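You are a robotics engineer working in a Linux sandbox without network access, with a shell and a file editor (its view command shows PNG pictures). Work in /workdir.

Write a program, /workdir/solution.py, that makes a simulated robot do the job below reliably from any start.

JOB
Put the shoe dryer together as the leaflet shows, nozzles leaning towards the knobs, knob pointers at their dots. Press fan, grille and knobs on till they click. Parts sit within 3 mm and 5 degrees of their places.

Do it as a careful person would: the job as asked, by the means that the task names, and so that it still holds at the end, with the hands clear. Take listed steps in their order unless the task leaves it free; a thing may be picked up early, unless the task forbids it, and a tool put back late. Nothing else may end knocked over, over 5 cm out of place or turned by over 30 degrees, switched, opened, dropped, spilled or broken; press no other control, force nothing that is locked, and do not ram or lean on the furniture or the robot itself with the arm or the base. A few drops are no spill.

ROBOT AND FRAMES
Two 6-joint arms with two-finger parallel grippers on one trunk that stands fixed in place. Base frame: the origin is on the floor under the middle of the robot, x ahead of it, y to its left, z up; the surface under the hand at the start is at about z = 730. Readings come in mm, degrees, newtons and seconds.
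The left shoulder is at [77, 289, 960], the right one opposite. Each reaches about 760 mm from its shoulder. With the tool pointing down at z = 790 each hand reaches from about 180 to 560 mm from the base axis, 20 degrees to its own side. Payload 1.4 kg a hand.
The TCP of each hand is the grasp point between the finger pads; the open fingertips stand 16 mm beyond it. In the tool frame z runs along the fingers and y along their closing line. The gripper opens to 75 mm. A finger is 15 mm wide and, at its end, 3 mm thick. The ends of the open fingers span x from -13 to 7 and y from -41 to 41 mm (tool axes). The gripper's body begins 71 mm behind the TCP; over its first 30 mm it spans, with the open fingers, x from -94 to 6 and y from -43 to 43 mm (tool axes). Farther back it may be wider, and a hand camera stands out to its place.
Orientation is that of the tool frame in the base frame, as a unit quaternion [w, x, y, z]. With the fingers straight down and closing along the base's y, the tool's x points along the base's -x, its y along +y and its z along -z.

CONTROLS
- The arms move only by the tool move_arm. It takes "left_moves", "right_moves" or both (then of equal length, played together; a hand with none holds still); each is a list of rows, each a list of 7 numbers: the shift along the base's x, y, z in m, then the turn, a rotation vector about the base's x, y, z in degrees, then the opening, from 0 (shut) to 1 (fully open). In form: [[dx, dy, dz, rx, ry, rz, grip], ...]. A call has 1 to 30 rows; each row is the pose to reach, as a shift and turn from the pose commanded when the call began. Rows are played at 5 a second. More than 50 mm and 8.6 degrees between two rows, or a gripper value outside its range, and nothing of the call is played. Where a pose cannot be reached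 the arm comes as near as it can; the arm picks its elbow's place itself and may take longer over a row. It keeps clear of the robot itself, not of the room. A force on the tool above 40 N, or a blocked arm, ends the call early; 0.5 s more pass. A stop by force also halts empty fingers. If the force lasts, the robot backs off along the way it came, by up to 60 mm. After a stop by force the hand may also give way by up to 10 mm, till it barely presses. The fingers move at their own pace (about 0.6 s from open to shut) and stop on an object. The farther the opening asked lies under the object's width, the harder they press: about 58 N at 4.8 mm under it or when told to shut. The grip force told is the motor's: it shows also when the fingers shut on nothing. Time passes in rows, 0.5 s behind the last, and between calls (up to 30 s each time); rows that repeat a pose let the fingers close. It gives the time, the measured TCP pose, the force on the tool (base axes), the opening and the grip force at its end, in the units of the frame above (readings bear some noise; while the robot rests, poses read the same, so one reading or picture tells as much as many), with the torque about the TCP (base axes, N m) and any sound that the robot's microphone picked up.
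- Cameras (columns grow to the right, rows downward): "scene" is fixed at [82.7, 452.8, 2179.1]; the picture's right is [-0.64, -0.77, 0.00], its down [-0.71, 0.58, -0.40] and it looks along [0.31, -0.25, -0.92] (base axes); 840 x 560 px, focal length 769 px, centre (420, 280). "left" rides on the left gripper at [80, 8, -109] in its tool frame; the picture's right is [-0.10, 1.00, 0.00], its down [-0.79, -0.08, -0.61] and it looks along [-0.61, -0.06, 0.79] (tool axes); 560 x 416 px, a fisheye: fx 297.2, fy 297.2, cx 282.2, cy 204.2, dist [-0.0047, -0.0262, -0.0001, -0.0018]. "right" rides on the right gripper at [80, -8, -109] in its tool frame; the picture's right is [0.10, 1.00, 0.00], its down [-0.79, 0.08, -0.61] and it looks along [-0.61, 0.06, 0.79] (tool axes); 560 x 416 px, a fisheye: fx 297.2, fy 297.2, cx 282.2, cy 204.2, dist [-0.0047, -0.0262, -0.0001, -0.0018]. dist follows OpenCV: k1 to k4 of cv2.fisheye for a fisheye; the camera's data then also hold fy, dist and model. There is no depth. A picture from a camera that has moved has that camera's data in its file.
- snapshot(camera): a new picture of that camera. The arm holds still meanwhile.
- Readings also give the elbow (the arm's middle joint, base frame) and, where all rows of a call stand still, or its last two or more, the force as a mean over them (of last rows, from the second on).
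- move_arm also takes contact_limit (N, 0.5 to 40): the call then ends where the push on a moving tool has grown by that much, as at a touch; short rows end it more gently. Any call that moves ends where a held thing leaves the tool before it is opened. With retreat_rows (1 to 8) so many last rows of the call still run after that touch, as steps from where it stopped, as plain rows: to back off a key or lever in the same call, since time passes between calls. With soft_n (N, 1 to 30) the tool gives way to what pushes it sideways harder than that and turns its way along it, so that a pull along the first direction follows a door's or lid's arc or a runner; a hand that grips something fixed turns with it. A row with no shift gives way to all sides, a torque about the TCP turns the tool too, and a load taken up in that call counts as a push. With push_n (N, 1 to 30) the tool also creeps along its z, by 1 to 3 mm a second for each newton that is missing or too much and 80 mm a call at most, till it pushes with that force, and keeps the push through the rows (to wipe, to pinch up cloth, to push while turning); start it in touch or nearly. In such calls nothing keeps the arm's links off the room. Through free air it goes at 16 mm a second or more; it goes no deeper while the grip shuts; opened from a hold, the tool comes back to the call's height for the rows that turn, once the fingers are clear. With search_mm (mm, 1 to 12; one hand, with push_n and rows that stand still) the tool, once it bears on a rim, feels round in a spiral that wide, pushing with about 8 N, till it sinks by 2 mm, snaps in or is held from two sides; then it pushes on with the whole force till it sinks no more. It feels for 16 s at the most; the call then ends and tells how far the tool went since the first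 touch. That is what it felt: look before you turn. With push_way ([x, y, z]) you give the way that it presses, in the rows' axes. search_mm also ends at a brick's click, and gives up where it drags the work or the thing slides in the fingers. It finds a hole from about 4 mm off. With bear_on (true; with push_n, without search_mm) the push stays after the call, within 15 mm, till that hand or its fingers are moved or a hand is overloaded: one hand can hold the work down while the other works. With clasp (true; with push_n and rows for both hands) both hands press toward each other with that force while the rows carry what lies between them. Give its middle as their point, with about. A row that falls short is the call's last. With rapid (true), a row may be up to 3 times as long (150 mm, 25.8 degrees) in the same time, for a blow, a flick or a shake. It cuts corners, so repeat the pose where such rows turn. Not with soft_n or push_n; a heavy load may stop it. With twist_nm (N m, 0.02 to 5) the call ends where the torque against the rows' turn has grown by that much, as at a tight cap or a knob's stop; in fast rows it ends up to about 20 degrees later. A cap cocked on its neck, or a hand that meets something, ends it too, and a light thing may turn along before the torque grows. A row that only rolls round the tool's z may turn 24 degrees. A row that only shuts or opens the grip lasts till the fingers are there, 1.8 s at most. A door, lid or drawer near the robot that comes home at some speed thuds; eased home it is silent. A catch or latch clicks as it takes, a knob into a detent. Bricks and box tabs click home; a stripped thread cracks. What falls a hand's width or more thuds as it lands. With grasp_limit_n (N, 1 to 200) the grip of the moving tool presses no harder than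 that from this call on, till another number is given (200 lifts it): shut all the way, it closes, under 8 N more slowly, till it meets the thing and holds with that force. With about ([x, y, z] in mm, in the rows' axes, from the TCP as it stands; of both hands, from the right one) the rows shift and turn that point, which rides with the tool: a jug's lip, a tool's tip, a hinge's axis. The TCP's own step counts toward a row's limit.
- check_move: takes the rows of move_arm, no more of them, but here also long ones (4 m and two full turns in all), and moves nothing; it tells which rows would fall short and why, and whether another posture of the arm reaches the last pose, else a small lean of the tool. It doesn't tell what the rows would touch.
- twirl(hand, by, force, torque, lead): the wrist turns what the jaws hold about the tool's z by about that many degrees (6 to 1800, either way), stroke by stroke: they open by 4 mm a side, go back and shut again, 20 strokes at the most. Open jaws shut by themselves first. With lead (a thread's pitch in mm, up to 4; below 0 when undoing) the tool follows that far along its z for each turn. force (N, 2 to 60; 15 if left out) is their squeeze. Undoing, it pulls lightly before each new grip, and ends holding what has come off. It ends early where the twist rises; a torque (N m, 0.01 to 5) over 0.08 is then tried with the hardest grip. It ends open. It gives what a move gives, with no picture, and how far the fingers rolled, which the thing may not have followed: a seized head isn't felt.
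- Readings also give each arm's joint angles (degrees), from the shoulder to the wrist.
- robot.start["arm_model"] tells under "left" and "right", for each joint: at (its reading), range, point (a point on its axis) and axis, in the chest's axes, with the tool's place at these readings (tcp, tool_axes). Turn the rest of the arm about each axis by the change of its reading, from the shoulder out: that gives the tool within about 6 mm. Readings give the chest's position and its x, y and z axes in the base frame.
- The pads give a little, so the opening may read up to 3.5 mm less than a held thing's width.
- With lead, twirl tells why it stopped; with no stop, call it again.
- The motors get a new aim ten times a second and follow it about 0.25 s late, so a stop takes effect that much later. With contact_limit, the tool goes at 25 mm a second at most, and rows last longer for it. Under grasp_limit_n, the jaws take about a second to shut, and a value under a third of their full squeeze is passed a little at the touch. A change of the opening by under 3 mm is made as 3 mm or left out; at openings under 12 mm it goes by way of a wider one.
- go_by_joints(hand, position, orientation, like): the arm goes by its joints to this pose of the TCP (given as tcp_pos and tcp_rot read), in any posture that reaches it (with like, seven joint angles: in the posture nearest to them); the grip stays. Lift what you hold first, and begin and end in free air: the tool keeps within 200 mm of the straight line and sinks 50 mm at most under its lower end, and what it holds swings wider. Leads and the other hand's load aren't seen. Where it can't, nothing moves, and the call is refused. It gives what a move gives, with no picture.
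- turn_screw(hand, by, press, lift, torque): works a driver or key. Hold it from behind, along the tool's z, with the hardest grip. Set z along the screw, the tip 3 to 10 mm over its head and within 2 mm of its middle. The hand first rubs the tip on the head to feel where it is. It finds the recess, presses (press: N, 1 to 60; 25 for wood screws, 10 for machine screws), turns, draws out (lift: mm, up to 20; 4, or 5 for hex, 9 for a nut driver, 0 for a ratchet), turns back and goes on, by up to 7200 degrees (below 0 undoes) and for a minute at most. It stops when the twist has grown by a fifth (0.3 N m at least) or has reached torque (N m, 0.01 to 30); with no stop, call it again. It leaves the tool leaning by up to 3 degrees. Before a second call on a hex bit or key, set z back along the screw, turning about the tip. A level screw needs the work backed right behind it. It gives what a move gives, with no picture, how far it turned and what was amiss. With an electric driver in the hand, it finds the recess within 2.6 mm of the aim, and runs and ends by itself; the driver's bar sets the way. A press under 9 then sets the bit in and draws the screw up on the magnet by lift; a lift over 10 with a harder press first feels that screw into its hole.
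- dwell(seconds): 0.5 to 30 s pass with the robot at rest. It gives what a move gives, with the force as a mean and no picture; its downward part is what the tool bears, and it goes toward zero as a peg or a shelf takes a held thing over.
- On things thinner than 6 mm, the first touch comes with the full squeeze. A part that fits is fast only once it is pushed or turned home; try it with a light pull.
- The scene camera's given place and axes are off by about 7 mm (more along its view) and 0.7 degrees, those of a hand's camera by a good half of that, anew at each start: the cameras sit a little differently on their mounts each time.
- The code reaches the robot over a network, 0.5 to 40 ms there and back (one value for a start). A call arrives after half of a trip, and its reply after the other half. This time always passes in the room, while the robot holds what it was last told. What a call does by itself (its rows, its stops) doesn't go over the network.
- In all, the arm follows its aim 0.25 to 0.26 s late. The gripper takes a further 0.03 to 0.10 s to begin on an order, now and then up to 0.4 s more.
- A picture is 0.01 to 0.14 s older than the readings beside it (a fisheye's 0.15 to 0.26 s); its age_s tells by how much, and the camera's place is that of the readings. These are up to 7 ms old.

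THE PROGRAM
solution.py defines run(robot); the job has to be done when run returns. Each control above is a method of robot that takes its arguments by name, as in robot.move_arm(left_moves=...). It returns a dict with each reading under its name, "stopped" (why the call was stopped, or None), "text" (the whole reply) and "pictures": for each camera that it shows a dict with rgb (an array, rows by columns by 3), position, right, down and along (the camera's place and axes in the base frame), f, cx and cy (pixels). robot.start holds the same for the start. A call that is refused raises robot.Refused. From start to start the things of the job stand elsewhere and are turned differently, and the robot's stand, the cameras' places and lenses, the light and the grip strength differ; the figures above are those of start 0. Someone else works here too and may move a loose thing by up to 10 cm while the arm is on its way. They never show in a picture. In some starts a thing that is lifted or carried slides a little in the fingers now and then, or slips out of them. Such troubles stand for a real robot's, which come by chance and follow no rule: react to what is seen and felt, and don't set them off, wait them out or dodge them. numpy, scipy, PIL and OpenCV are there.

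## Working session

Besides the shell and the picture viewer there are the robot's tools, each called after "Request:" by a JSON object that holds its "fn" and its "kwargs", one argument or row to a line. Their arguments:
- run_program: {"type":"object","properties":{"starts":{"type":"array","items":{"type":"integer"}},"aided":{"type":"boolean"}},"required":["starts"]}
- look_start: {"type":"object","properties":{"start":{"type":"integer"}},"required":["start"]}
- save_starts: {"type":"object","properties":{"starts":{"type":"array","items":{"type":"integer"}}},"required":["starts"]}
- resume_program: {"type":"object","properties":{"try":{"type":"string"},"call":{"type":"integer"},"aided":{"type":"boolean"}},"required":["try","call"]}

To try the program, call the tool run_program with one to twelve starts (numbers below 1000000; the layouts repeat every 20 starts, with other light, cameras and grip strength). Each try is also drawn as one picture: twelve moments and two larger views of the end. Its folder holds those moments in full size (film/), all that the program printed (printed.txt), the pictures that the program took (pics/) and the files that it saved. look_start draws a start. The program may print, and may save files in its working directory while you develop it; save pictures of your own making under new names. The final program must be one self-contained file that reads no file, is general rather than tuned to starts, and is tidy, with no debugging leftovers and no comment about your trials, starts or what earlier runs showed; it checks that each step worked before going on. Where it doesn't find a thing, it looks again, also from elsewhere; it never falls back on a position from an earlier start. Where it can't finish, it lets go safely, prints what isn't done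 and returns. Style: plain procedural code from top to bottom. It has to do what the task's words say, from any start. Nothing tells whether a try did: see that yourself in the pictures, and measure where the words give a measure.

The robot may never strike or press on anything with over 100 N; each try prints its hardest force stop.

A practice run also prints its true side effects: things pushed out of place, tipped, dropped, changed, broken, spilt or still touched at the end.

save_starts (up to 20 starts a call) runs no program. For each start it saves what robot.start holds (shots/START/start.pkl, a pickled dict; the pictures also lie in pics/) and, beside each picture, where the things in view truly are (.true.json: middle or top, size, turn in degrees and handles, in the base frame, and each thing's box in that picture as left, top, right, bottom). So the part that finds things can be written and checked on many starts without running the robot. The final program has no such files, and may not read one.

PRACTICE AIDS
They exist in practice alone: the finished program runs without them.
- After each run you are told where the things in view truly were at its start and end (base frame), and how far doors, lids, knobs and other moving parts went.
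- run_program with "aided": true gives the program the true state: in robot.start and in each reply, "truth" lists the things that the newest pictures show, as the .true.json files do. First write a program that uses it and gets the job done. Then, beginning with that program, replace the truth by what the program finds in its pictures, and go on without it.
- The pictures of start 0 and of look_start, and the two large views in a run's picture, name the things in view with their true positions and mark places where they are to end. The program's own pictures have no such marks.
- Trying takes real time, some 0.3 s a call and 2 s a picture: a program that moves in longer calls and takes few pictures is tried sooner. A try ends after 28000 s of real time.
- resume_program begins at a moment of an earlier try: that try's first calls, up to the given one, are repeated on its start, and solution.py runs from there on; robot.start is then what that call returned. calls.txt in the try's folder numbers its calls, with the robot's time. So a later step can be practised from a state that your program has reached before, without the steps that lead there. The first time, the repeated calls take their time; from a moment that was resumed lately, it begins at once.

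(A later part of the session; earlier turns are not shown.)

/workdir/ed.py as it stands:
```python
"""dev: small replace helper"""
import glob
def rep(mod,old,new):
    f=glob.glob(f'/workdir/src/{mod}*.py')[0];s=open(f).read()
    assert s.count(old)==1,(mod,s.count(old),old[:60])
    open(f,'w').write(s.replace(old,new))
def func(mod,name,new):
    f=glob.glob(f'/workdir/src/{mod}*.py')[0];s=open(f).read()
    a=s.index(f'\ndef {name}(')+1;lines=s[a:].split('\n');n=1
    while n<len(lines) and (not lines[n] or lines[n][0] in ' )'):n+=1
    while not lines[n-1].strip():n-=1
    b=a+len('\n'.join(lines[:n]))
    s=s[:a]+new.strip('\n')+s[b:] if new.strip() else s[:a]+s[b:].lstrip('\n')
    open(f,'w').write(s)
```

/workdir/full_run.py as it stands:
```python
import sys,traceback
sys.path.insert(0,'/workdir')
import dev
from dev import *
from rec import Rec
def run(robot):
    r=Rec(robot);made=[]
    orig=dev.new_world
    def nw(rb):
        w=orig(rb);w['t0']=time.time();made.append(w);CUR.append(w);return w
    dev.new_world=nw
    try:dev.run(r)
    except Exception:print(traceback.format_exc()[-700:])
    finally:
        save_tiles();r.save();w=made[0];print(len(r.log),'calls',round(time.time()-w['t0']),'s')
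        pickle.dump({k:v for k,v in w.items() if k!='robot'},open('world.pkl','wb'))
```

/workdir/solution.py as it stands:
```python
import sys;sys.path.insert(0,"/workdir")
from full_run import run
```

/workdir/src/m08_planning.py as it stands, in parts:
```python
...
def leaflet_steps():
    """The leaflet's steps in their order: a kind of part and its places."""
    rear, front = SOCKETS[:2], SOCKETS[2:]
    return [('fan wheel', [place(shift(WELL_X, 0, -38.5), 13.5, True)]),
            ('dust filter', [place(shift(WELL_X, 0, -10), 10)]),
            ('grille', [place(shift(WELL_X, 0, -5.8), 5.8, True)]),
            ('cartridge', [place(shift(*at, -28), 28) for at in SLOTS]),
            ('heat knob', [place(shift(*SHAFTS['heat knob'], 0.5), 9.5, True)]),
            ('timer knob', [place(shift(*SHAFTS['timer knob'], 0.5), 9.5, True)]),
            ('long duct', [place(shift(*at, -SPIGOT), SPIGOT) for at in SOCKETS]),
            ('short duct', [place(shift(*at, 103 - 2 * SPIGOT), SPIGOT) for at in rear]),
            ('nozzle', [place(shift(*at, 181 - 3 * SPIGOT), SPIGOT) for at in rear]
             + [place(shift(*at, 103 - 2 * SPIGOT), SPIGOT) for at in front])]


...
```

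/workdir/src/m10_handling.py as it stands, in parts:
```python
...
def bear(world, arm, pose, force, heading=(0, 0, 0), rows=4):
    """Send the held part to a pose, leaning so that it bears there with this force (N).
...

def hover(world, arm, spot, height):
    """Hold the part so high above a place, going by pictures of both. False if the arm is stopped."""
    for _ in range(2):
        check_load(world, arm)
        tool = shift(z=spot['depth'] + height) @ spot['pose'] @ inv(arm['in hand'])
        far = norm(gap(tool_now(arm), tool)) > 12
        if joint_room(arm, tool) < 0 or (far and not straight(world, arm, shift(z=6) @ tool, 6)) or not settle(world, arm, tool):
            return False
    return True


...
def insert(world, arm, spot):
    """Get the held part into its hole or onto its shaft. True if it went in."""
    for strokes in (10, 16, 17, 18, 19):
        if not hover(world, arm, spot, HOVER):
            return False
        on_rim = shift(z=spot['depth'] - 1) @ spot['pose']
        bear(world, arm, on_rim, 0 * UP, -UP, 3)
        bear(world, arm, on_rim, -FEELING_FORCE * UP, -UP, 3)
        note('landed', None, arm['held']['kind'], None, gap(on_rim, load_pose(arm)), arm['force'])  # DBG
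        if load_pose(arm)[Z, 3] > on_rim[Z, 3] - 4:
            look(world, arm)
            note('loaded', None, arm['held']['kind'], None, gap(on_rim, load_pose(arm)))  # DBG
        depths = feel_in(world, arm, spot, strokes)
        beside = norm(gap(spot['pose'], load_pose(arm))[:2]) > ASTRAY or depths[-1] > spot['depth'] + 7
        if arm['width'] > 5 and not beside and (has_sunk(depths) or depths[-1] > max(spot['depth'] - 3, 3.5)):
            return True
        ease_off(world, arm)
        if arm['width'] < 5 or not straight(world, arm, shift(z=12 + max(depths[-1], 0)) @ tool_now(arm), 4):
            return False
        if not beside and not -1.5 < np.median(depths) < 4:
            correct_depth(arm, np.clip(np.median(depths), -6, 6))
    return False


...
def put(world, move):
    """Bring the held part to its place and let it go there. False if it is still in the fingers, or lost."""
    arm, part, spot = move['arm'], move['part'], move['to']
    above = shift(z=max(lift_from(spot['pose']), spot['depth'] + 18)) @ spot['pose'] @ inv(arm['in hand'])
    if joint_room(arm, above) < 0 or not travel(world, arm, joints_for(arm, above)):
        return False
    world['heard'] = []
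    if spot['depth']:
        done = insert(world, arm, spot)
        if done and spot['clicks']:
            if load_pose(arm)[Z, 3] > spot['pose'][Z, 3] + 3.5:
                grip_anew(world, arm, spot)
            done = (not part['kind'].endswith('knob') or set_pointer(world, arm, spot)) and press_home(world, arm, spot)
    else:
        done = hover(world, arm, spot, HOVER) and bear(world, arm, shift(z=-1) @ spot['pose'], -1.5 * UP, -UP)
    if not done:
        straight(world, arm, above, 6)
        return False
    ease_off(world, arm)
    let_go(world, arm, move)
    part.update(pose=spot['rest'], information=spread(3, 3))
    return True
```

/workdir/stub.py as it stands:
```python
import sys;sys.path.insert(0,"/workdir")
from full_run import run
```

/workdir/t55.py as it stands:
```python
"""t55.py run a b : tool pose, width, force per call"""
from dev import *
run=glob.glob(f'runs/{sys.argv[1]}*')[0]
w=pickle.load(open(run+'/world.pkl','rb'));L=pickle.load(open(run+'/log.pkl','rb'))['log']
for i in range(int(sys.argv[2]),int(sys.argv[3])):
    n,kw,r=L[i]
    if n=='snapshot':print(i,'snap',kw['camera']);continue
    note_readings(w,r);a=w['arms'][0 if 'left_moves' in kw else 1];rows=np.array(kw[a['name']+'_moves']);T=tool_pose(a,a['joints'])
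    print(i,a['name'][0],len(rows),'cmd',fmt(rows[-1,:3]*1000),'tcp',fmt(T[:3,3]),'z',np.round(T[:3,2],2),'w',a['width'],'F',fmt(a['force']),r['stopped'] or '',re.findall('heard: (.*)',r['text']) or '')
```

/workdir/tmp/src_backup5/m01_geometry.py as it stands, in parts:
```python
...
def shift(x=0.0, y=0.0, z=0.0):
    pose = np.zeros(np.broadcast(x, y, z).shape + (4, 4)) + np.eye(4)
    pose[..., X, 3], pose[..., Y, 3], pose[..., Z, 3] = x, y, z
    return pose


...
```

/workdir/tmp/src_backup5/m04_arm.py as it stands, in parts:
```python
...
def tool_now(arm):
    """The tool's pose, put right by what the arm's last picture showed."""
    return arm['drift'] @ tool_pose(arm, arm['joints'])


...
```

```bash
cd /workdir; cat > tmp/e6.py <<'EOF'
from ed import *
func('m08','place','''
def place(pose, depth=0, clicks=False, cost=0.0, rest=None, neck=0):
    """Where a part is put, how far it goes in there, and how long a narrow way leads to that.

    rest is where it lies once it is let go.
    """
    return {'pose': pose, 'depth': depth, 'clicks': clicks, 'cost': cost, 'neck': neck, 'rest': pose if rest is None else rest}
''')
rep('m08',"place(shift(WELL_X, 0, -38.5), 13.5, True)","place(shift(WELL_X, 0, -38.5), 13.5, True, neck=15)")
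rep('m10','''def hover(world, arm, spot, height):
    """Hold the part so high above a place, going by pictures of both. False if the arm is stopped."""''','''def hover(world, arm, spot):
    """Hold the part just above a place, going by pictures of both. False if the arm is stopped."""''')
rep('m10',"shift(z=spot['depth'] + height) @ spot['pose'] @ inv(arm['in hand'])","shift(z=spot['depth'] + spot['neck'] + HOVER) @ spot['pose'] @ inv(arm['in hand'])")
rep('m10',"        if not hover(world, arm, spot, HOVER):","        if not hover(world, arm, spot):")
rep('m10',"hover(world, arm, spot, HOVER) and","hover(world, arm, spot) and")
rep('m10',"bear(world, arm, on_rim, 0 * UP, -UP, 3)","bear(world, arm, on_rim, 0 * UP, -UP, 3 + spot['neck'] // 3)")
rep('m10',"shift(z=12 + max(depths[-1], 0)) @ tool_now(arm), 4)","shift(z=12 + spot['neck'] + max(depths[-1], 0)) @ tool_now(arm), 4)")
EOF
PYTHONPATH=. python3 tmp/e6.py; tail -n 1 tmp/d1.txt; tail -n 1 tmp/d2.txt; pgrep -f t39.py; python3 build.py && python3 -m pyflakes solution.py 2>&1 | head; wc solution.py; cat build.py
```

```text
8 [399.  41.] EARLY sh:l/115> fa:l du:r gr:l ca:l ca:l he:r ti:r lo:l lo:l/120> lo:r/50 lo:l lo:l/115> lo:r sh:l sh:r/65 no:rs14> no:r/65> no:l/72 no:r no:r no:r   84
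19 [499.  -9.] EARLY lo:ls21/100> fa:r du:r gr:r ca:l ca:l/60> ca:r he:l ti:r lo:l lo:l/120> lo:l/60 lo:l lo:l sh:l sh:l/50> sh:r no:r> no:l/65 no:r no:r/65 no:r   96
6839
6840
2239 lines
python3.13: No module named pyflakes
  2239  14612 114912 solution.py
"""concatenate src/m*.py into solution.py without the debug lines"""
import glob,sys
parts=[]
for f in sorted(glob.glob('/workdir/src/m*.py')):
    parts.append('\n'.join(l for l in open(f).read().split('\n') if not l.endswith('# DBG')).strip('\n'))
s='\n\n\n'.join(parts)+'\n'
while '\n\n\n\n' in s:s=s.replace('\n\n\n\n','\n\n\n')
assert 'note(' not in s
compile(s,'solution.py','exec')
open(sys.argv[1] if len(sys.argv)>1 else '/workdir/solution.py','w').write(s);print(s.count('\n'),'lines')
```

```bash
cd /workdir; sleep 60; tail -n 1 tmp/d1.txt; tail -n 1 tmp/d2.txt; ps -eo pid,etime,cmd | grep t39 | head -3
```

```text
9 [499.  91.] EARLY sh:l> fa:l du:r gr:l ca:l ca:l he:l ti:l lo:l/90> lo:ls30/125> lo:l lo:l/50 lo:l lo:r/55 sh:l sh:r no:rs21/105> no:r> no:l/61 no:r no:r no:r   101
4 [449.  41.] fa:l du:r gr:l ca:l ca:l SLIDE:l[-12.2 68.9] SLIDE:l[3.5 19.7] he:ls21/110> he:l ti:l lo:l lo:ls21/115> lo:r/50 lo:l lo:l/130> lo:l/75 sh:l sh:r no:r no:r no:r no:r   116
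 6996       00:00 grep t39
```

Request:
{"fn": "run_program", "kwargs": {
  "starts": [26,35]
}}

```text
start 26: the program ran to its end; ended at 1509 s after 875 calls; force stops 0; side effects: none; picture: runs/026_start26/film.png
truly, at the start (base frame, mm): long duct middle [579.0, 466.0, 748.0], turned 118.0 degrees; dryer nozzle middle [662.0, -221.0, 773.0], turned -125.0 degrees; long duct middle [578.0, 261.0, 794.0], turned -90.0 degrees; dryer nozzle middle [648.0, -335.0, 773.0], turned 179.0 degrees; long duct middle [322.0, 273.0, 792.0], turned 50.0 degrees; dryer nozzle middle [480.0, -271.0, 784.0], turned 175.0 degrees; long duct middle [386.0, 380.0, 792.0], turned 125.0 degrees; dryer nozzle middle [530.0, -386.0, 784.0], turned -12.0 degrees; short duct middle [642.0, 197.0, 769.0], turned 15.0 degrees; charcoal cartridge middle [329.0, 375.0, 763.0], turned -28.0 degrees; short duct middle [659.0, 34.0, 769.0], turned 38.0 degrees; charcoal cartridge middle [429.0, 203.0, 763.0], turned -14.0 degrees; dust filter middle [354.0, -382.0, 748.0], turned -80.0 degrees; heat knob middle [307.0, 57.0, 750.0], turned -79.0 degrees; timer knob middle [336.0, -136.0, 750.0], turned 64.0 degrees; fan wheel middle [378.0, -209.0, 753.0], turned -90.0 degrees
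truly, at the end (base frame, mm): long duct middle [548.0, -107.0, 832.0], turned 90.0 degrees; dryer nozzle middle [535.0, 90.0, 969.0], turned -90.0 degrees; long duct middle [548.0, 89.0, 832.0], turned -90.0 degrees; dryer nozzle middle [437.0, 89.0, 909.0], turned -90.0 degrees; long duct middle [450.0, -107.0, 832.0], turned -90.0 degrees; dryer nozzle middle [436.0, -107.0, 909.0], turned -90.0 degrees; long duct middle [450.0, 89.0, 832.0], turned 90.0 degrees; dryer nozzle middle [535.0, -107.0, 969.0], turned -91.0 degrees; short duct middle [548.0, -107.0, 905.0], turned -91.0 degrees; charcoal cartridge middle [516.0, 49.0, 793.0], turned -90.0 degrees; short duct middle [548.0, 90.0, 905.0], turned 90.0 degrees; charcoal cartridge middle [516.0, -66.0, 793.0], turned -90.0 degrees; dust filter middle [520.0, -9.0, 796.0], turned -25.0 degrees; heat knob middle [442.0, 23.0, 808.0], turned -89.0 degrees; timer knob middle [442.0, -41.0, 808.0], turned -89.0 degrees; fan grille middle [520.0, -9.0, 808.0], turned 134.0 degrees
The shoe dryer is put together.

start 35: the program ran to its end; ended at 2018 s after 1289 calls; force stops 0; side effects: none; picture: runs/026_start35/film.png
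truly, at the start (base frame, mm): long duct middle [445.0, 375.0, 744.0], turned -121.0 degrees; dryer nozzle middle [589.0, -341.0, 773.0], turned -168.0 degrees; long duct middle [594.0, -22.0, 781.0], turned -24.0 degrees; dryer nozzle middle [597.0, -441.0, 773.0], turned -7.0 degrees; long duct middle [528.0, 136.0, 794.0], turned -90.0 degrees; dryer nozzle middle [490.0, -307.0, 760.0], turned -121.0 degrees; long duct middle [288.0, 244.0, 792.0], turned 107.0 degrees; dryer nozzle middle [462.0, -419.0, 763.0], turned -106.0 degrees; short duct middle [627.0, 164.0, 748.0], turned -25.0 degrees; charcoal cartridge middle [384.0, 265.0, 763.0], turned 130.0 degrees; short duct middle [392.0, 212.0, 780.0], turned -88.0 degrees; charcoal cartridge middle [600.0, 55.0, 752.0], turned 169.0 degrees; dust filter middle [260.0, -363.0, 748.0], turned 93.0 degrees; heat knob middle [308.0, -19.0, 750.0], turned -55.0 degrees; timer knob middle [327.0, -115.0, 750.0], turned 152.0 degrees; fan wheel middle [272.0, -192.0, 753.0], turned -66.0 degrees
truly, at the end (base frame, mm): long duct middle [498.0, -157.0, 832.0], turned 90.0 degrees; dryer nozzle middle [386.0, -157.0, 909.0], turned -90.0 degrees; long duct middle [400.0, -157.0, 832.0], turned -90.0 degrees; dryer nozzle middle [484.0, -158.0, 969.0], turned -89.0 degrees; long duct middle [498.0, 39.0, 832.0], turned -90.0 degrees; dryer nozzle middle [485.0, 40.0, 969.0], turned -91.0 degrees; long duct middle [400.0, 39.0, 832.0], turned 91.0 degrees; dryer nozzle middle [386.0, 38.0, 909.0], turned -88.0 degrees; short duct middle [497.0, -158.0, 905.0], turned 91.0 degrees; charcoal cartridge middle [465.0, -117.0, 793.0], turned 90.0 degrees; short duct middle [498.0, 39.0, 905.0], turned -91.0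 degrees; charcoal cartridge middle [466.0, -1.0, 793.0], turned 90.0 degrees; dust filter middle [470.0, -60.0, 796.0], turned -64.0 degrees; heat knob middle [392.0, -27.0, 808.0], turned -93.0 degrees; timer knob middle [392.0, -91.0, 808.0], turned -91.0 degrees; fan grille middle [470.0, -59.0, 808.0], turned -15.0 degrees
The shoe dryer is put together.
```

View /workdir/runs/026_start35/film.png

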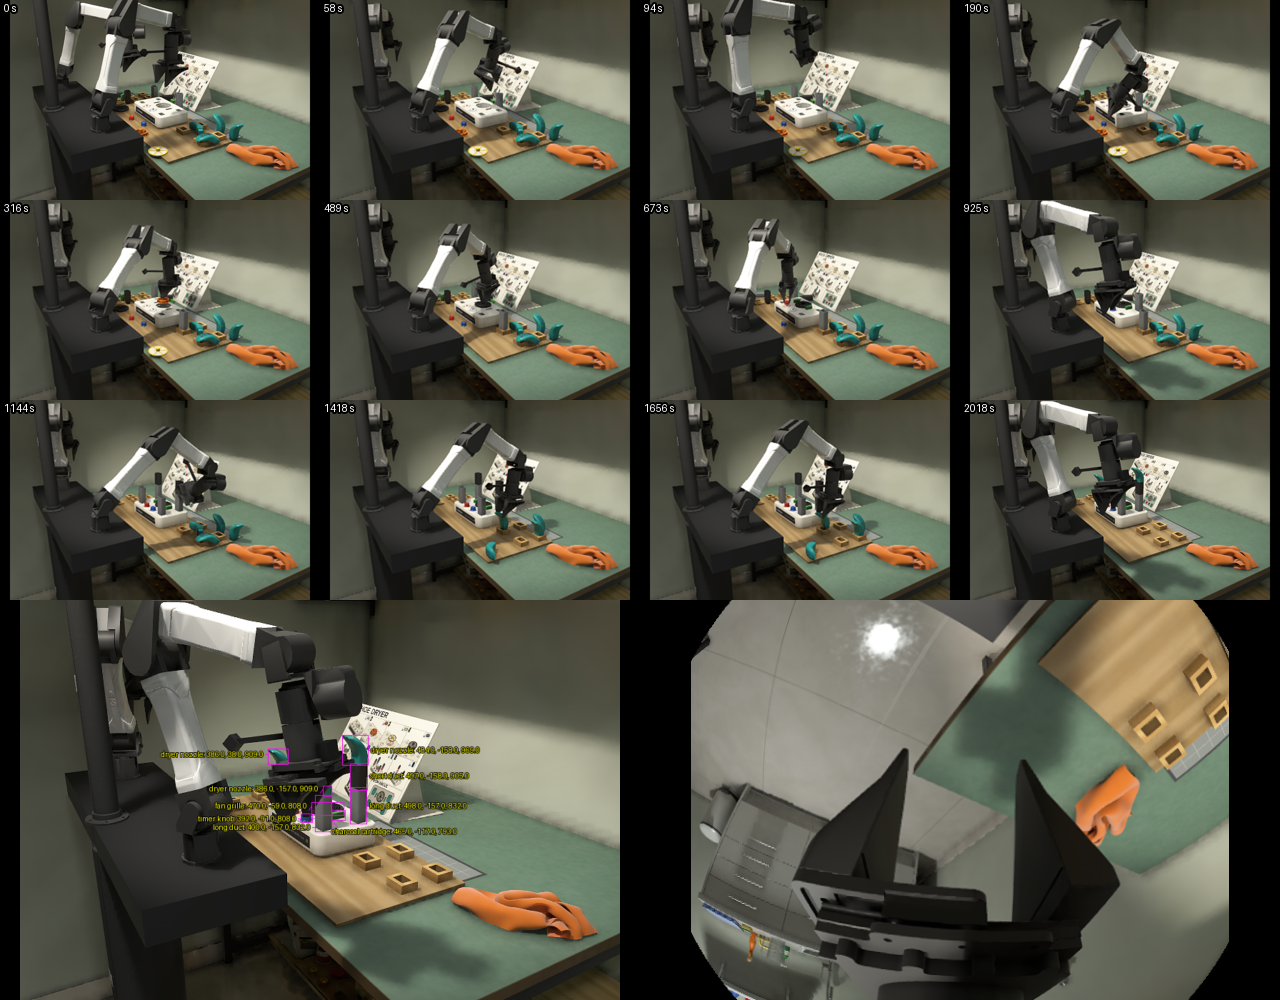

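```bash
cd /workdir; cp solution.py tmp/built_026.py; cp stub.py solution.py
```

```text
(no output)
```

Request:
{"fn": "run_program", "kwargs": {
  "starts": [41,42,43,47,48,49],
  "aided": true
}}

```text
start 41: the program ran to its end; ended at 2053 s after 1231 calls; force stops 0; side effects: none; picture: runs/027_start41/film.png
truly, at the start (base frame, mm): long duct middle [544.0, 508.0, 744.0], turned -177.0 degrees; dryer nozzle middle [588.0, -165.0, 773.0], turned -135.0 degrees; long duct middle [403.0, 256.0, 793.0], turned -80.0 degrees; dryer nozzle middle [626.0, -246.0, 773.0], turned 14.0 degrees; long duct middle [592.0, 332.0, 781.0], turned 48.0 degrees; dryer nozzle middle [395.0, -173.0, 752.0], turned -163.0 degrees; long duct middle [377.0, 506.0, 744.0], turned 23.0 degrees; dryer nozzle middle [498.0, -331.0, 784.0], turned 51.0 degrees; short duct middle [489.0, 245.0, 781.0], turned -1.0 degrees; charcoal cartridge middle [260.0, 386.0, 763.0], turned -91.0 degrees; short duct middle [592.0, 146.0, 769.0], turned -139.0 degrees; charcoal cartridge middle [481.0, 315.0, 763.0], turned 12.0 degrees; dust filter middle [274.0, -279.0, 748.0], turned -120.0 degrees; heat knob middle [281.0, 128.0, 750.0], turned 23.0 degrees; timer knob middle [287.0, -43.0, 750.0], turned 137.0 degrees; fan wheel middle [497.0, -244.0, 753.0], turned 103.0 degrees
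truly, at the end (base frame, mm): long duct middle [498.0, 140.0, 832.0], turned 91.0 degrees; dryer nozzle middle [387.0, 140.0, 909.0], turned -91.0 degrees; long duct middle [400.0, 140.0, 832.0], turned -91.0 degrees; dryer nozzle middle [485.0, -57.0, 969.0], turned -90.0 degrees; long duct middle [400.0, -57.0, 832.0], turned -91.0 degrees; dryer nozzle middle [387.0, -57.0, 909.0], turned -90.0 degrees; long duct middle [498.0, -57.0, 832.0], turned -90.0 degrees; dryer nozzle middle [485.0, 139.0, 969.0], turned -88.0 degrees; short duct middle [498.0, -57.0, 905.0], turned 90.0 degrees; charcoal cartridge middle [466.0, -17.0, 793.0], turned 90.0 degrees; short duct middle [498.0, 140.0, 905.0], turned -88.0 degrees; charcoal cartridge middle [466.0, 100.0, 793.0], turned -90.0 degrees; dust filter middle [470.0, 41.0, 796.0], turned 165.0 degrees; heat knob middle [392.0, 73.0, 808.0], turned -90.0 degrees; timer knob middle [392.0, 9.0, 808.0], turned -91.0 degrees; fan grille middle [470.0, 41.0, 808.0], turned 83.0 degrees
The shoe dryer is put together.
1232 calls 1711 s

start 42: the program ran to its end; ended at 1792 s after 941 calls; force stops 0; side effects: none; picture: runs/027_start42/film.png
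truly, at the start (base frame, mm): long duct middle [452.0, 417.0, 744.0], turned 5.0 degrees; dryer nozzle middle [598.0, -280.0, 754.0], turned -89.0 degrees; long duct middle [574.0, 30.0, 744.0], turned 40.0 degrees; dryer nozzle middle [474.0, -399.0, 786.0], turned -90.0 degrees; long duct middle [542.0, -6.0, 781.0], turned 146.0 degrees; dryer nozzle middle [403.0, -339.0, 784.0], turned -75.0 degrees; long duct middle [280.0, 429.0, 744.0], turned 179.0 degrees; dryer nozzle middle [325.0, -379.0, 784.0], turned 175.0 degrees; short duct middle [276.0, -12.0, 780.0], turned -70.0 degrees; charcoal cartridge middle [261.0, 243.0, 763.0], turned -71.0 degrees; short duct middle [345.0, 211.0, 780.0], turned -58.0 degrees; charcoal cartridge middle [520.0, 127.0, 763.0], turned 20.0 degrees; dust filter middle [229.0, -399.0, 748.0], turned -98.0 degrees; heat knob middle [213.0, -5.0, 750.0], turned 149.0 degrees; timer knob middle [216.0, -90.0, 750.0], turned -160.0 degrees; fan wheel middle [247.0, -218.0, 753.0], turned -141.0 degrees
truly, at the end (base frame, mm): long duct middle [355.0, -150.0, 813.0], turned -87.0 degrees; dryer nozzle middle [598.0, -280.0, 754.0], turned -89.0 degrees; long duct middle [448.0, -157.0, 832.0], turned 90.0 degrees; dryer nozzle middle [475.0, -399.0, 786.0], turned -90.0 degrees; long duct middle [448.0, 39.0, 832.0], turned 90.0 degrees; dryer nozzle middle [403.0, -339.0, 784.0], turned -75.0 degrees; long duct middle [350.0, 39.0, 832.0], turned 90.0 degrees; dryer nozzle middle [325.0, -379.0, 784.0], turned 175.0 degrees; short duct middle [277.0, -14.0, 780.0], turned -64.0 degrees; charcoal cartridge middle [416.0, -1.0, 793.0], turned -90.0 degrees; short duct middle [345.0, 211.0, 780.0], turned -58.0 degrees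; charcoal cartridge middle [416.0, -117.0, 793.0], turned -90.0 degrees; dust filter middle [420.0, -59.0, 796.0], turned 82.0 degrees; heat knob middle [342.0, -27.0, 808.0], turned -88.0 degrees; timer knob middle [342.0, -91.0, 808.0], turned -90.0 degrees; fan grille middle [420.0, -59.0, 808.0], turned -161.0 degrees
Not fitted: long duct, short duct, nozzle
942 calls 1481 s

start 43: the program ran to its end; ended at 1371 s after 730 calls; force stops 0; side effects: dryer duct3 on the floor; picture: runs/027_start43/film.png
truly, at the start (base frame, mm): long duct middle [644.0, 387.0, 781.0], turned -16.0 degrees; dryer nozzle middle [543.0, -250.0, 784.0], turned 90.0 degrees; long duct middle [663.0, 309.0, 748.0], turned 132.0 degrees; dryer nozzle middle [618.0, -294.0, 784.0], turned 4.0 degrees; long duct middle [671.0, 175.0, 763.0], turned 82.0 degrees; dryer nozzle middle [467.0, -218.0, 784.0], turned 92.0 degrees; long duct middle [492.0, 469.0, 748.0], turned -100.0 degrees; dryer nozzle middle [456.0, -293.0, 784.0], turned 38.0 degrees; short duct middle [444.0, 222.0, 780.0], turned -171.0 degrees; charcoal cartridge middle [458.0, 328.0, 763.0], turned -15.0 degrees; short duct middle [535.0, 239.0, 781.0], turned -134.0 degrees; charcoal cartridge middle [316.0, 261.0, 763.0], turned -43.0 degrees; dust filter middle [344.0, -384.0, 748.0], turned 76.0 degrees; heat knob middle [328.0, 27.0, 750.0], turned -64.0 degrees; timer knob middle [290.0, -66.0, 742.0], turned 79.0 degrees; fan wheel middle [670.0, -204.0, 742.0], turned 83.0 degrees
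truly, at the end (base frame, mm): long duct middle [450.0, 89.0, 832.0], turned -90.0 degrees; dryer nozzle middle [543.0, -250.0, 784.0], turned 90.0 degrees; long duct middle [548.0, -107.0, 832.0], turned 90.0 degrees; dryer nozzle middle [618.0, -294.0, 784.0], turned 4.0 degrees; long duct middle [548.0, 89.0, 832.0], turned 90.0 degrees; dryer nozzle middle [467.0, -218.0, 784.0], turned 92.0 degrees; dryer nozzle middle [456.0, -293.0, 784.0], turned 38.0 degrees; short duct middle [444.0, 222.0, 780.0], turned -171.0 degrees; charcoal cartridge middle [515.0, -66.0, 793.0], turned -90.0 degrees; short duct middle [535.0, 238.0, 781.0], turned -134.0 degrees; charcoal cartridge middle [516.0, 49.0, 793.0], turned -90.0 degrees; dust filter middle [519.0, -9.0, 796.0], turned 136.0 degrees; heat knob middle [442.0, 23.0, 808.0], turned -91.0 degrees; timer knob middle [442.0, -41.0, 808.0], turned -90.0 degrees; fan grille middle [520.0, -9.0, 808.0], turned -16.0 degrees
Not fitted: long duct, short duct, nozzle
731 calls 1000 s

start 47: the program ran to its end; ended at 20557 s after 13851 calls; force stops 0; side effects: none; picture: runs/027_start47/film.png
truly, at the start (base frame, mm): long duct middle [593.0, 399.0, 781.0], turned 96.0 degrees; dryer nozzle middle [610.0, -157.0, 773.0], turned 147.0 degrees; long duct middle [401.0, 284.0, 793.0], turned 19.0 degrees; dryer nozzle middle [530.0, -312.0, 747.0], turned 91.0 degrees; long duct middle [282.0, 137.0, 792.0], turned -157.0 degrees; dryer nozzle middle [430.0, -124.0, 786.0], turned -90.0 degrees; long duct middle [379.0, 470.0, 792.0], turned 71.0 degrees; dryer nozzle middle [430.0, -249.0, 786.0], turned -90.0 degrees; short duct middle [486.0, 345.0, 781.0], turned 130.0 degrees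; charcoal cartridge middle [386.0, 414.0, 763.0], turned 111.0 degrees; short duct middle [642.0, 125.0, 748.0], turned 169.0 degrees; charcoal cartridge middle [380.0, 340.0, 763.0], turned 176.0 degrees; dust filter middle [349.0, -288.0, 748.0], turned -5.0 degrees; heat knob middle [337.0, 206.0, 750.0], turned 73.0 degrees; timer knob middle [339.0, 39.0, 750.0], turned -173.0 degrees; fan wheel middle [605.0, -7.0, 742.0], turned -131.0 degrees
truly, at the end (base frame, mm): long duct middle [397.0, 176.0, 832.0], turned 91.0 degrees; dryer nozzle middle [610.0, -157.0, 773.0], turned 147.0 degrees; long duct middle [298.0, 269.0, 792.0], turned 92.0 degrees; dryer nozzle middle [530.0, -313.0, 747.0], turned 92.0 degrees; long duct middle [496.0, 179.0, 832.0], turned -89.0 degrees; dryer nozzle middle [429.0, -124.0, 786.0], turned -90.0 degrees; long duct middle [500.0, -17.0, 832.0], turned 91.0 degrees; dryer nozzle middle [429.0, -249.0, 786.0], turned -90.0 degrees; short duct middle [485.0, 347.0, 780.0], turned 121.0 degrees; charcoal cartridge middle [464.0, 138.0, 793.0], turned 91.0 degrees; short duct middle [285.0, -208.0, 759.0], turned 107.0 degrees; charcoal cartridge middle [466.0, 22.0, 793.0], turned -89.0 degrees; dust filter middle [469.0, 80.0, 796.0], turned -27.0 degrees; heat knob middle [391.0, 110.0, 808.0], turned -87.0 degrees; timer knob middle [392.0, 46.0, 808.0], turned -86.0 degrees; fan grille middle [470.0, 80.0, 808.0], turned 99.0 degrees
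Not fitted: long duct, short duct, nozzle
13852 calls 16531 s

start 48: the program ran to its end; ended at 1489 s after 860 calls; force stops 0; side effects: none; picture: runs/027_start48/film.png
truly, at the start (base frame, mm): long duct middle [573.0, 364.0, 754.0], turned -85.0 degrees; dryer nozzle middle [560.0, -163.0, 773.0], turned -148.0 degrees; long duct middle [552.0, 202.0, 781.0], turned 126.0 degrees; dryer nozzle middle [517.0, -279.0, 761.0], turned -87.0 degrees; long duct middle [351.0, 212.0, 792.0], turned 92.0 degrees; dryer nozzle middle [375.0, -238.0, 784.0], turned 71.0 degrees; long duct middle [287.0, 510.0, 748.0], turned 58.0 degrees; dryer nozzle middle [418.0, -319.0, 784.0], turned -89.0 degrees; short duct middle [604.0, 76.0, 744.0], turned 66.0 degrees; charcoal cartridge middle [328.0, 401.0, 763.0], turned 44.0 degrees; short duct middle [330.0, 309.0, 780.0], turned -91.0 degrees; charcoal cartridge middle [258.0, 316.0, 763.0], turned -164.0 degrees; dust filter middle [254.0, -337.0, 748.0], turned -62.0 degrees; heat knob middle [285.0, 84.0, 750.0], turned -95.0 degrees; timer knob middle [267.0, -77.0, 750.0], turned -57.0 degrees; fan wheel middle [307.0, -149.0, 753.0], turned -117.0 degrees
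truly, at the end (base frame, mm): long duct middle [350.0, -57.0, 832.0], turned -90.0 degrees; dryer nozzle middle [435.0, 138.0, 969.0], turned -90.0 degrees; long duct middle [448.0, 139.0, 832.0], turned 90.0 degrees; dryer nozzle middle [336.0, -58.0, 909.0], turned -90.0 degrees; long duct middle [350.0, 139.0, 832.0], turned 91.0 degrees; dryer nozzle middle [336.0, 138.0, 909.0], turned -89.0 degrees; long duct middle [448.0, -57.0, 832.0], turned 90.0 degrees; dryer nozzle middle [434.0, -57.0, 969.0], turned -91.0 degrees; short duct middle [447.0, -57.0, 905.0], turned 90.0 degrees; charcoal cartridge middle [416.0, -17.0, 793.0], turned -90.0 degrees; short duct middle [448.0, 139.0, 905.0], turned -90.0 degrees; charcoal cartridge middle [416.0, 99.0, 793.0], turned -90.0 degrees; dust filter middle [420.0, 41.0, 796.0], turned 177.0 degrees; heat knob middle [342.0, 73.0, 808.0], turned -87.0 degrees; timer knob middle [342.0, 9.0, 808.0], turned -92.0 degrees; fan grille middle [420.0, 41.0, 808.0], turned 148.0 degrees
The shoe dryer is put together.
861 calls 1068 s

start 49: the program ran to its end; ended at 1746 s after 965 calls; force stops 0; side effects: none; picture: runs/027_start49/film.png
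truly, at the start (base frame, mm): long duct middle [695.0, 509.0, 748.0], turned 56.0 degrees; dryer nozzle middle [690.0, -134.0, 741.0], turned 102.0 degrees; long duct middle [617.0, 323.0, 792.0], turned 126.0 degrees; dryer nozzle middle [578.0, -276.0, 786.0], turned 177.0 degrees; long duct middle [539.0, 283.0, 793.0], turned -84.0 degrees; dryer nozzle middle [541.0, -159.0, 784.0], turned -78.0 degrees; long duct middle [402.0, 511.0, 744.0], turned 90.0 degrees; dryer nozzle middle [455.0, -199.0, 784.0], turned -2.0 degrees; short duct middle [619.0, 177.0, 780.0], turned 117.0 degrees; charcoal cartridge middle [347.0, 418.0, 763.0], turned 153.0 degrees; short duct middle [380.0, 170.0, 780.0], turned 139.0 degrees; charcoal cartridge middle [538.0, 363.0, 763.0], turned 164.0 degrees; dust filter middle [363.0, -287.0, 748.0], turned 173.0 degrees; heat knob middle [310.0, 130.0, 750.0], turned -159.0 degrees; timer knob middle [313.0, 12.0, 750.0], turned -75.0 degrees; fan wheel middle [359.0, -88.0, 753.0], turned 75.0 degrees
truly, at the end (base frame, mm): long duct middle [450.0, -7.0, 832.0], turned 90.0 degrees; dryer nozzle middle [535.0, 189.0, 969.0], turned -88.0 degrees; long duct middle [548.0, 190.0, 832.0], turned 90.0 degrees; dryer nozzle middle [436.0, 189.0, 909.0], turned -88.0 degrees; long duct middle [450.0, 189.0, 832.0], turned -89.0 degrees; dryer nozzle middle [437.0, -7.0, 909.0], turned -90.0 degrees; long duct middle [548.0, -7.0, 832.0], turned -90.0 degrees; dryer nozzle middle [535.0, -7.0, 969.0], turned -90.0 degrees; short duct middle [548.0, 190.0, 905.0], turned 92.0 degrees; charcoal cartridge middle [516.0, 150.0, 793.0], turned -90.0 degrees; short duct middle [548.0, -7.0, 905.0], turned 90.0 degrees; charcoal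 cartridge middle [516.0, 34.0, 793.0], turned 90.0 degrees; dust filter middle [520.0, 91.0, 796.0], turned -115.0 degrees; heat knob middle [442.0, 123.0, 808.0], turned -89.0 degrees; timer knob middle [442.0, 59.0, 808.0], turned -89.0 degrees; fan grille middle [520.0, 91.0, 808.0], turned 100.0 degrees
The shoe dryer is put together.
966 calls 1321 s
```

```bash
cd /workdir; python3 sm.py 027_start42 027_start43 | cut -c1-420; python3 sm.py 027_start47 | cut -c1-300 | head -30
```

```text
== runs/027_start42
fa r @89 [-151,-158,-49] z1.0 sk0 sl5: s5 correct slip#6 s9
ca l @260 [122,186,-37] z1.0 sk0 sl30: s11 s17 s18 s19 s17
he> l @422 [-186,54,-50] z1.0 sk14 sl30: load#39(q0.51,t5/1)
lo> l @558 [174,90,-55] z0.0 sk0 sl120: load#63(q0.45,e4) slip#65 closer#66(q0.55)
lo> l @628 [53,476,-55] z-0.0 sk0 sl110: check#73(q-0.22,e85) closer#74(q-0.37,e85) closer#75(q-0.89,e87,t83/90) found
SLIDE long duct left [-119.4 488.5 -56.2] [-0.0 -40.0 0.0] [0.0 0.0 -1.0] 657 check#76(q0.19) closer#77(q0.52)
lo> l @670 [-119,488,-56] z0.0 sk0 sl135: load#80(q0.75,e6,t98/90) slip#80 load#81(q0.70,e7,t90/82) load#82(q0.70,e7,t90/82)
SLIDE long duct left [137.5 492.7 -55.9] [-53.6 -45.0 0.0] [-0.0 0.0 -1.0] 736
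lo l @749 [80,450,-55] z-0.0 sk0 sl50: load#92(q0.45,e3) load#93(q0.11,e28,t0/47) load#94(q0.14,e28,t1/48) seat#95(q-0.02,e22,t1/90) seat#96(q-0.16,e24,t2/90) seat#97(q-0.12,e21,t3/90) closer#98(q-0.01,e21,t177/90) closer#99(q-0.10,e20,t179/90) found closer#100(q0.42,e259,t98/0) closer#101(q0.33,e261,t94/0)
plain: du gr ca he ti lo lo lo
== runs/027_start43
fa r @88 [170,-196,-60] z1.0 sk0 sl40: s4 STOP(blocked) STOP(blocked) STOP(blocked) seat#5(q0.27)
ca l @251 [-41,337,-37] z1.0 sk0 sl45: load#25(q0.63,e3) s5
ti> l @324 [-208,-56,-56] z0.0 sk21 sl80: load#35(q0.50,e4,t83/88) load#36(q0.04,e4,t34/38) load#37(q0.07,e5)
lo> l @391 [171,184,-36] z0.5 sk0 sl95: load#47(q0.55,e4)
lo> l @425 [-8,477,-51] z0.0 sk0 sl85: load#54(q0.64,e4) load#55(q0.58,e4)
lo> l @491 [164,317,-51] z-0.1 sk0 sl130: load#64(q0.59,e8,t102/90) slip#64 load#65(q0.63,e9,t90/79) closer#66(q0.51)
lo l @557 [146,395,-19] z1.0 sk0 sl40: load#75(q0.64,e3) load#76(q0.69,e3) s1
lo r @583 [-166,77,-40] z-0.0 sk15 sl55: STOP( stopped in row 9 (right hand): the held thing left the tool) NOTPUT LOST
plain: du gr ca he ti lo lo
== runs/027_start47
sh> l @80 [196,34,-52] z-0.0 sk0 sl120: load#1(q0.44,e3) load#3(q0.43,e4)
fa r @114 [156,-99,-60] z1.0 sk0 sl40: s1 STOP(blocked) STOP(blocked)
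du r @164 [-99,-379,-54] z1.0 sk0 sl30: shut0/15,27N MISSED closer#12(q-0.36,e50,t7/0) closer#13(q-0.35,e51,t11/0) found
ca l @277 [-69,249,-37] z1.0 sk0 sl0: check#24(q-0.07,e32,t1/75) closer#25(q-0.15,e32,t89/75) closer#26(q-0.19,e33,t91/75) found closer#27(q0.41,e21,t10/75) closer#28(q0.36,e22,t14/0) found closer#29(q0.43,e14,t92/75) closer#30(q0.44,e12,t91/75) found closer#31(q0.45,e15,t26/75) closer#32(q0.43,e15,
ca l @492 [-60,279,-46] z0.3 sk15 sl35: shut0/36,1N MISSED closer#41(q0.16,e9)
SLIDE cartridge left [-50.8 278.2 -52.4] [-20.0 34.6 0.0] [0.4 0.4 -0.8] 512 check#43(q-0.07)
SLIDE cartridge left [-50.7 278.3 -52.4] [-23.9 -65.8 0.0] [0.5 -0.4 -0.8] 525 closer#47(q-0.16,e38,t86/90) closer#48(q-0.27,e40,t86/90) found
he> l @625 [-112,116,-50] z1.0 sk0 sl30: shut24/25,29N NOTPUT load#62(q0.55,e5) load#63(q0.61,e4) closer#64(q0.87,e3)
he l @659 [-165,-14,-50] z1.0 sk0 sl0: check#65(q0.72,e3) load#66(q0.49,e4) load#67(q0.58,e4) s3 seat#70(q0.64,e3) seat#71(q0.84,e4)
ti l @702 [-110,-52,-50] z1.0 sk0 sl0: check#72(q0.18) closer#73(q0.90,e3)
ti l @715 [-112,-49,-49] z1.0 sk0 sl0: check#74(q0.49,e3) load#75(q0.43,e3) load#76(q0.42,e5) s3 seat#79(q0.62,e4) seat#80(q0.62,e4)
lo l @762 [-69,380,-8] z1.0 sk0 sl15: s10 seat#85(q0.44,e3) closer#88(q0.56,t179/0) closer#89(q0.57,e3,t179/0)
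lo> l @820 [51,94,38] z-1.0 sk0 sl115: check#90(q0.63,t179/0) shut35/29,1N MISSED closer#91(q0.56,e5,t180/0) closer#92(q0.64,e3,t178/0)
lo> r @844 [51,94,38] z-1.0 sk0 sl110: check#93(q0.53,t179/0) shut27/21,3N MISSED closer#94(q0.59,e7,t180/0)
lo l @867 [52,94,32] z1.0 sk0 sl15: s12 seat#100(q0.44,e3) closer#104(q0.59)
lo l @929 [52,93,31] z1.0 sk0 sl15: s5 seat#109(q0.59,e3) closer#113(q0.62,t178/0)
lo> l @983 [50,95,36] z-1.0 sk0 sl125: check#114(q0.57,t180/0) load#115(q0.32,t180/1)
lo l @1013 [-166,45,-8] z1.0 sk0 sl15: load#120(q0.54,e3) s14 seat#123(q0.50,e4)
lo l @1061 [-164,314,-46] z-0.0 sk0 sl50: s11 s17 s18 s19 s11 seat#137(q0.16,e4) seat#138(q0.44,e3) closer#140(q0.56) closer#141(q0.57)
lo r @1247 [51,-102,31] z1.0 sk0 sl30: s4 closer#149(q0.59,t179/0)
lo r @1302 [52,-101,31] z1.0 sk0 sl30: s5 seat#156(q0.52,e3) seat#157(q0.37,e3) closer#158(q0.50) closer#159(q0.54,e5,t180/0)
lo> l @1359 [49,-102,39] z-1.0 sk0 sl125: check#160(q0.49,e4,t180/0) load#161(q0.30,t179/2)
lo l @1396 [-162,315,-45] z-0.0 sk0 sl60: s4 seat#170(q0.16,e4) seat#171(q0.48,e4)
lo l @1433 [-48,194,-7] z1.0 sk0 sl5: check#172(q-0.01,e49,t5/90) closer#173(q-0.07,e48,t178/90) closer#174(q-0.09,e49,t177/90) found
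lo l @1461 [144,308,-19] z1.0 sk0 sl25: load#178(q0.50,e3) s5 load#179(q0.53,e4) load#180(q0.43,e4) s6 seat#181(q0.47,e3) closer#185(q0.58)
lo l @1538 [-47,95,31] z1.0 sk0 sl5: s5 seat#190(q0.34,e4)
lo l @1578 [-62,167,-44] z0.0 sk32 sl55: slip#194 s11 s17 s18 s16 s20 NOTPUT
lo r @1773 [-122,21,-9] z1.0 sk0 sl15: s11 s17 s18 s19 s20 NOTPUT load#224(q0.42,e3) s11 load#226(q0.43,e4) s5 load#228(q0.46,e3) s5 load#229(q0.48,e5) load#230(q0.48,e4) s5 load#231(q0.48,e4) load#232(q0.47,e4) s5 NOTPUT load#233(q0.50,e4) load#234(q0.63,e4) load#235(q0.68,e4)
lo l @2080 [-123,-167,-9] z1.0 sk0 sl15: s11 s17 s18 s19 s20 NOTPUT s2 load#254(q0.51,e3) s1 load#256(q0.50,e3) s18 load#257(q0.57,e3) load#258(q0.48,e4) s5 load#259(q0.54,e3) load#260(q0.53,e4) s20 NOTPUT load#262(q0.69,e5) load#263(q0.61,e5) closer#264(q0.66,e5,t180/0)
```

```bash
cd /workdir; grep -n -A14 "MOVE dust filter" runs/027_start47/notes.txt | head -16 | cut -c1-200; grep -n -m1 -A12 "MOVE heat knob" runs/027_start47/notes.txt | cut -c1-200; python3 t55.py 027_start47 164 176;  python3 t55.py 027_start47 625 645
```

```text
52:MOVE dust filter right [-99.1 -379.0 -53.8] 1.00 to [21.0 -0.0 -10.0] 1.00 skew 0.00 slant 30.00 1 164 269.68
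53-check dust filter [-1.5 -1.8 -1.1 -0.5 -0.1 0.2] 0.61 0.71 ERR[-1.6 -1.7 -0.6] tilt 1/0 #11
54-shut dust filter 0.00 14.98 [8.4 1.3 1.8] [-5.3 3.6 25.9]
55-MISSED dust filter 
56-closer dust filter [-2.4 -0.6 -0.8 5.4 5.7 -0.4] -0.36 3 ERR[49.7 -1.0 -1.4] tilt 7/0 #12
57-closer dust filter [-0.8 1.7 -1.0 12.4 1.4 0.4] -0.35 5 ERR[50.7 0.5 -1.8] tilt 11/0 #13
58-found dust filter [-154.4 -381.0 -53.0] 1.00 1.01
59-plan dust filter 2.15 [2.2]
60:MOVE dust filter right [-154.4 -381.0 -53.0] 1.00 to [21.0 0.0 -10.0] 1.00 skew 0.00 slant 30.00 1 205 310.39
61-check dust filter [0.8 -0.0 -1.3 -0.0 -0.0 -0.2] 0.67 0.84 ERR[0.4 0.0 0.0] tilt 0/0 #14
62-shut dust filter 14.30 14.98 [-2.0 0.5 -0.1] [0.3 -0.3 0.2]
63-load dust filter [0.3 0.3 -0.2 -0.0 -0.3 -0.0] 0.68 0.84  True ERR[0.8 0.3 -0.3] tilt 1/0 #15
64-load dust filter [0.1 -0.1 -0.2 0.1 0.0 -0.1] 0.70 0.86  True ERR[0.8 0.3 0.3] tilt 0/1 #16
65-load dust filter [0.1 0.0 -0.0 -0.1 0.1 0.0] 0.71 0.87  True ERR[0.9 0.5 0.4] tilt 0/1 #17
66-landed dust filter [-0.5 -0.6 -5.7 -0.1 0.2 0.1] [4.1 4.3 0.2]
67-  stroke 2 10.48 [-1.4 -0.6 -0.2 0.3 0.2] [-0.2 -0.8 4.4] 1.20 [0.0 0.0]
156:MOVE heat knob left [-111.7 115.6 -50.0] 1.00 to [-165.0 315.0 -58.0] 1.00 skew 0.00 slant 30.00 2 625 857.93
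157-check heat knob [-0.2 -0.3 -0.0 -0.4 0.2 -0.5] 0.53 0.75 ERR[-0.0 -0.2 -0.7] tilt 1/0 #59
158-shut heat knob 23.50 24.86 [-7.6 3.0 -1.8] [-8.1 10.6 25.6]
159-load heat knob [-1.4 0.4 -0.8 -0.0 -0.2 -0.0] 0.37 0.57  True ERR[-1.2 1.2 2.2] tilt 4/4 #60
160-NOT PUT heat knob 
161-load heat knob [-0.1 0.1 0.0 -0.0 -0.1 -0.0] 0.41 0.62  True ERR[-1.3 1.3 1.9] tilt 4/4 #61
162-load heat knob [-0.1 0.1 -0.1 0.0 0.1 -0.0] 0.36 0.55  True ERR[-1.9 2.4 3.8] tilt 6/8 #62
163-load heat knob [0.3 -0.0 0.3 -0.0 -0.0 -0.0] 0.40 0.61  False ERR[-1.4 0.4 4.2] tilt 0/3 #63
164-closer heat knob [0.5 1.4 -0.1 -2.4 0.9 -8.8] 0.87 3 ERR[-1.3 2.8 -0.3] tilt 3/0 #64
165-plan heat knob 2.27 [2.3]
166-MOVE heat knob left [-164.8 -13.6 -49.6] 1.00 to [-57.0 32.0 0.5] 1.00 skew 0.00 slant 0.00 1 659 939.73
167-check heat knob [1.1 0.4 0.0 0.2 -1.0 1.1] 0.50 0.72 ERR[-0.4 3.2 -0.3] tilt 2/0 #65
168-shut heat knob 24.00 24.49 [0.9 1.5 0.2] [-0.6 0.8 0.8]
164 r 2 cmd [0.0 0.0 0.0] tcp [53.6 -59.6 63.8] z [ 0.08  0.77 -0.63] w 29.5 F [0.1 0.1 -0.0]  
165 r 16 cmd [-163.2 -302.3 -71.1] tcp [-118.0 -362.2 -8.4] z [ 0.34 -0.37 -0.86] w 29.5 F [-1.4 -0.5 0.1]  
166 snap right
167 r 4 cmd [10.2 -9.8 -21.0] tcp [-110.3 -370.1 -30.2] z [ 0.34 -0.39 -0.86] w 29.5 F [-0.9 0.6 0.2]  
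168 r 5 cmd [5.7 -5.4 -7.0] tcp [-94.2 -374.3 -28.8] z [ 0.37 -0.39 -0.84] w 29.5 F [-0.7 0.4 6.9]  
169 r 5 cmd [-10.2 -1.0 -9.0] tcp [-94.3 -374.7 -29.8] z [ 0.37 -0.39 -0.84] w 29.5 F [-2.4 2.3 14.8]  
170 r 5 cmd [-10.0 -0.6 -8.1] tcp [-94.6 -374.4 -30.5] z [ 0.37 -0.39 -0.84] w 29.5 F [-2.7 2.4 19.1]  
171 r 5 cmd [-9.7 -0.9 -7.4] tcp [-94.7 -374.6 -31.8] z [ 0.37 -0.4  -0.84] w 29.5 F [-5.4 3.3 25.5]  
172 r 2 cmd [0.0 0.0 0.0] tcp [-94.8 -379.1 -31.9] z [ 0.38 -0.41 -0.83] w 0.0 F [-5.3 3.6 25.9]  
173 r 2 cmd [0.0 0.0 0.0] tcp [-86.0 -374.0 -31.1] z [ 0.4  -0.39 -0.83] w 29.9 F [-2.5 2.9 21.1]  
174 r 6 cmd [-30.5 13.4 23.3] tcp [-142.5 -367.0 -29.7] z [ 0.26 -0.39 -0.88] w 29.9 F [0.7 0.5 3.0]  
175 r 8 cmd [11.3 -34.1 56.7] tcp [-150.8 -395.2 20.3] z [ 0.1  -0.27 -0.96] w 29.9 F [0.6 0.4 -1.2]  
625 l 2 cmd [0.0 0.0 0.0] tcp [20.5 -23.5 46.4] z [-0.02 -0.7  -0.71] w 38.7 F [0.8 -0.3 -0.5]  
626 l 30 cmd [-132.9 172.1 -43.7] tcp [-114.6 144.5 10.8] z [ 0.14 -0.47 -0.87] w 38.7 F [-1.8 -0.9 0.9]  
627 l 3 cmd [1.4 -5.0 -10.4] tcp [-114.7 140.0 -2.9] z [ 0.12 -0.48 -0.87] w 38.7 F [-0.9 -0.0 0.7]  
628 snap left
629 l 5 cmd [1.7 -14.3 -27.5] tcp [-111.8 126.8 -29.2] z [ 0.13 -0.5  -0.85] w 38.7 F [-0.4 1.5 1.7]  
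630 l 5 cmd [0.2 -5.3 -9.5] tcp [-108.9 123.8 -30.3] z [ 0.13 -0.51 -0.85] w 38.5 F [-5.6 6.9 14.5]  
631 l 5 cmd [-2.6 -2.3 -8.5] tcp [-108.6 122.9 -30.7] z [ 0.13 -0.51 -0.85] w 38.3 F [-9.8 10.1 21.3]  
632 l 5 cmd [-2.9 -1.4 -8.1] tcp [-108.1 121.3 -31.0] z [ 0.13 -0.52 -0.84] w 38.1 F [-10.2 13.4 26.9]  
633 l 5 cmd [-3.3 0.2 -7.8] tcp [-107.6 117.8 -32.3] z [ 0.13 -0.52 -0.84] w 38.1 F [-10.6 11.6 30.7]  
634 l 2 cmd [0.0 0.0 0.0] tcp [-100.4 116.2 -32.0] z [ 0.15 -0.52 -0.84] w 23.5 F [-8.1 10.6 25.6]  
635 l 6 cmd [-10.7 5.3 25.1] tcp [-113.9 119.1 -29.5] z [ 0.1  -0.46 -0.88] w 23.5 F [2.1 0.3 2.2]  
636 snap left
637 snap left
638 l 30 cmd [-8.2 -149.2 105.7] tcp [-136.3 -20.1 68.1] z [ 0.33  0.01 -0.94] w 23.5 F [-2.4 2.8 -1.6]  
639 l 16 cmd [-51.4 8.9 -79.5] tcp [-180.5 -15.8 -7.8] z [ 0.14  0.46 -0.88] w 23.5 F [-0.2 0.4 0.0]  
640 snap left
641 l 5 cmd [18.2 -2.0 -12.9] tcp [-164.0 -16.7 -21.9] z [ 0.09  0.52 -0.85] w 23.5 F [0.7 -0.7 0.7]  
642 l 5 cmd [1.8 -1.2 -4.5] tcp [-160.4 -15.9 -24.1] z [ 0.1   0.53 -0.84] w 23.5 F [0.4 -0.4 -0.1]  
643 l 5 cmd [-1.8 -2.0 -2.2] tcp [-161.2 -18.7 -24.8] z [ 0.1   0.52 -0.85] w 23.5 F [0.0 0.1 -0.6]  
644 l 5 cmd [-0.9 0.8 -1.6] tcp [-162.0 -17.3 -26.7] z [ 0.1   0.52 -0.85] w 23.5 F [0.0 0.2 1.9]  
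```

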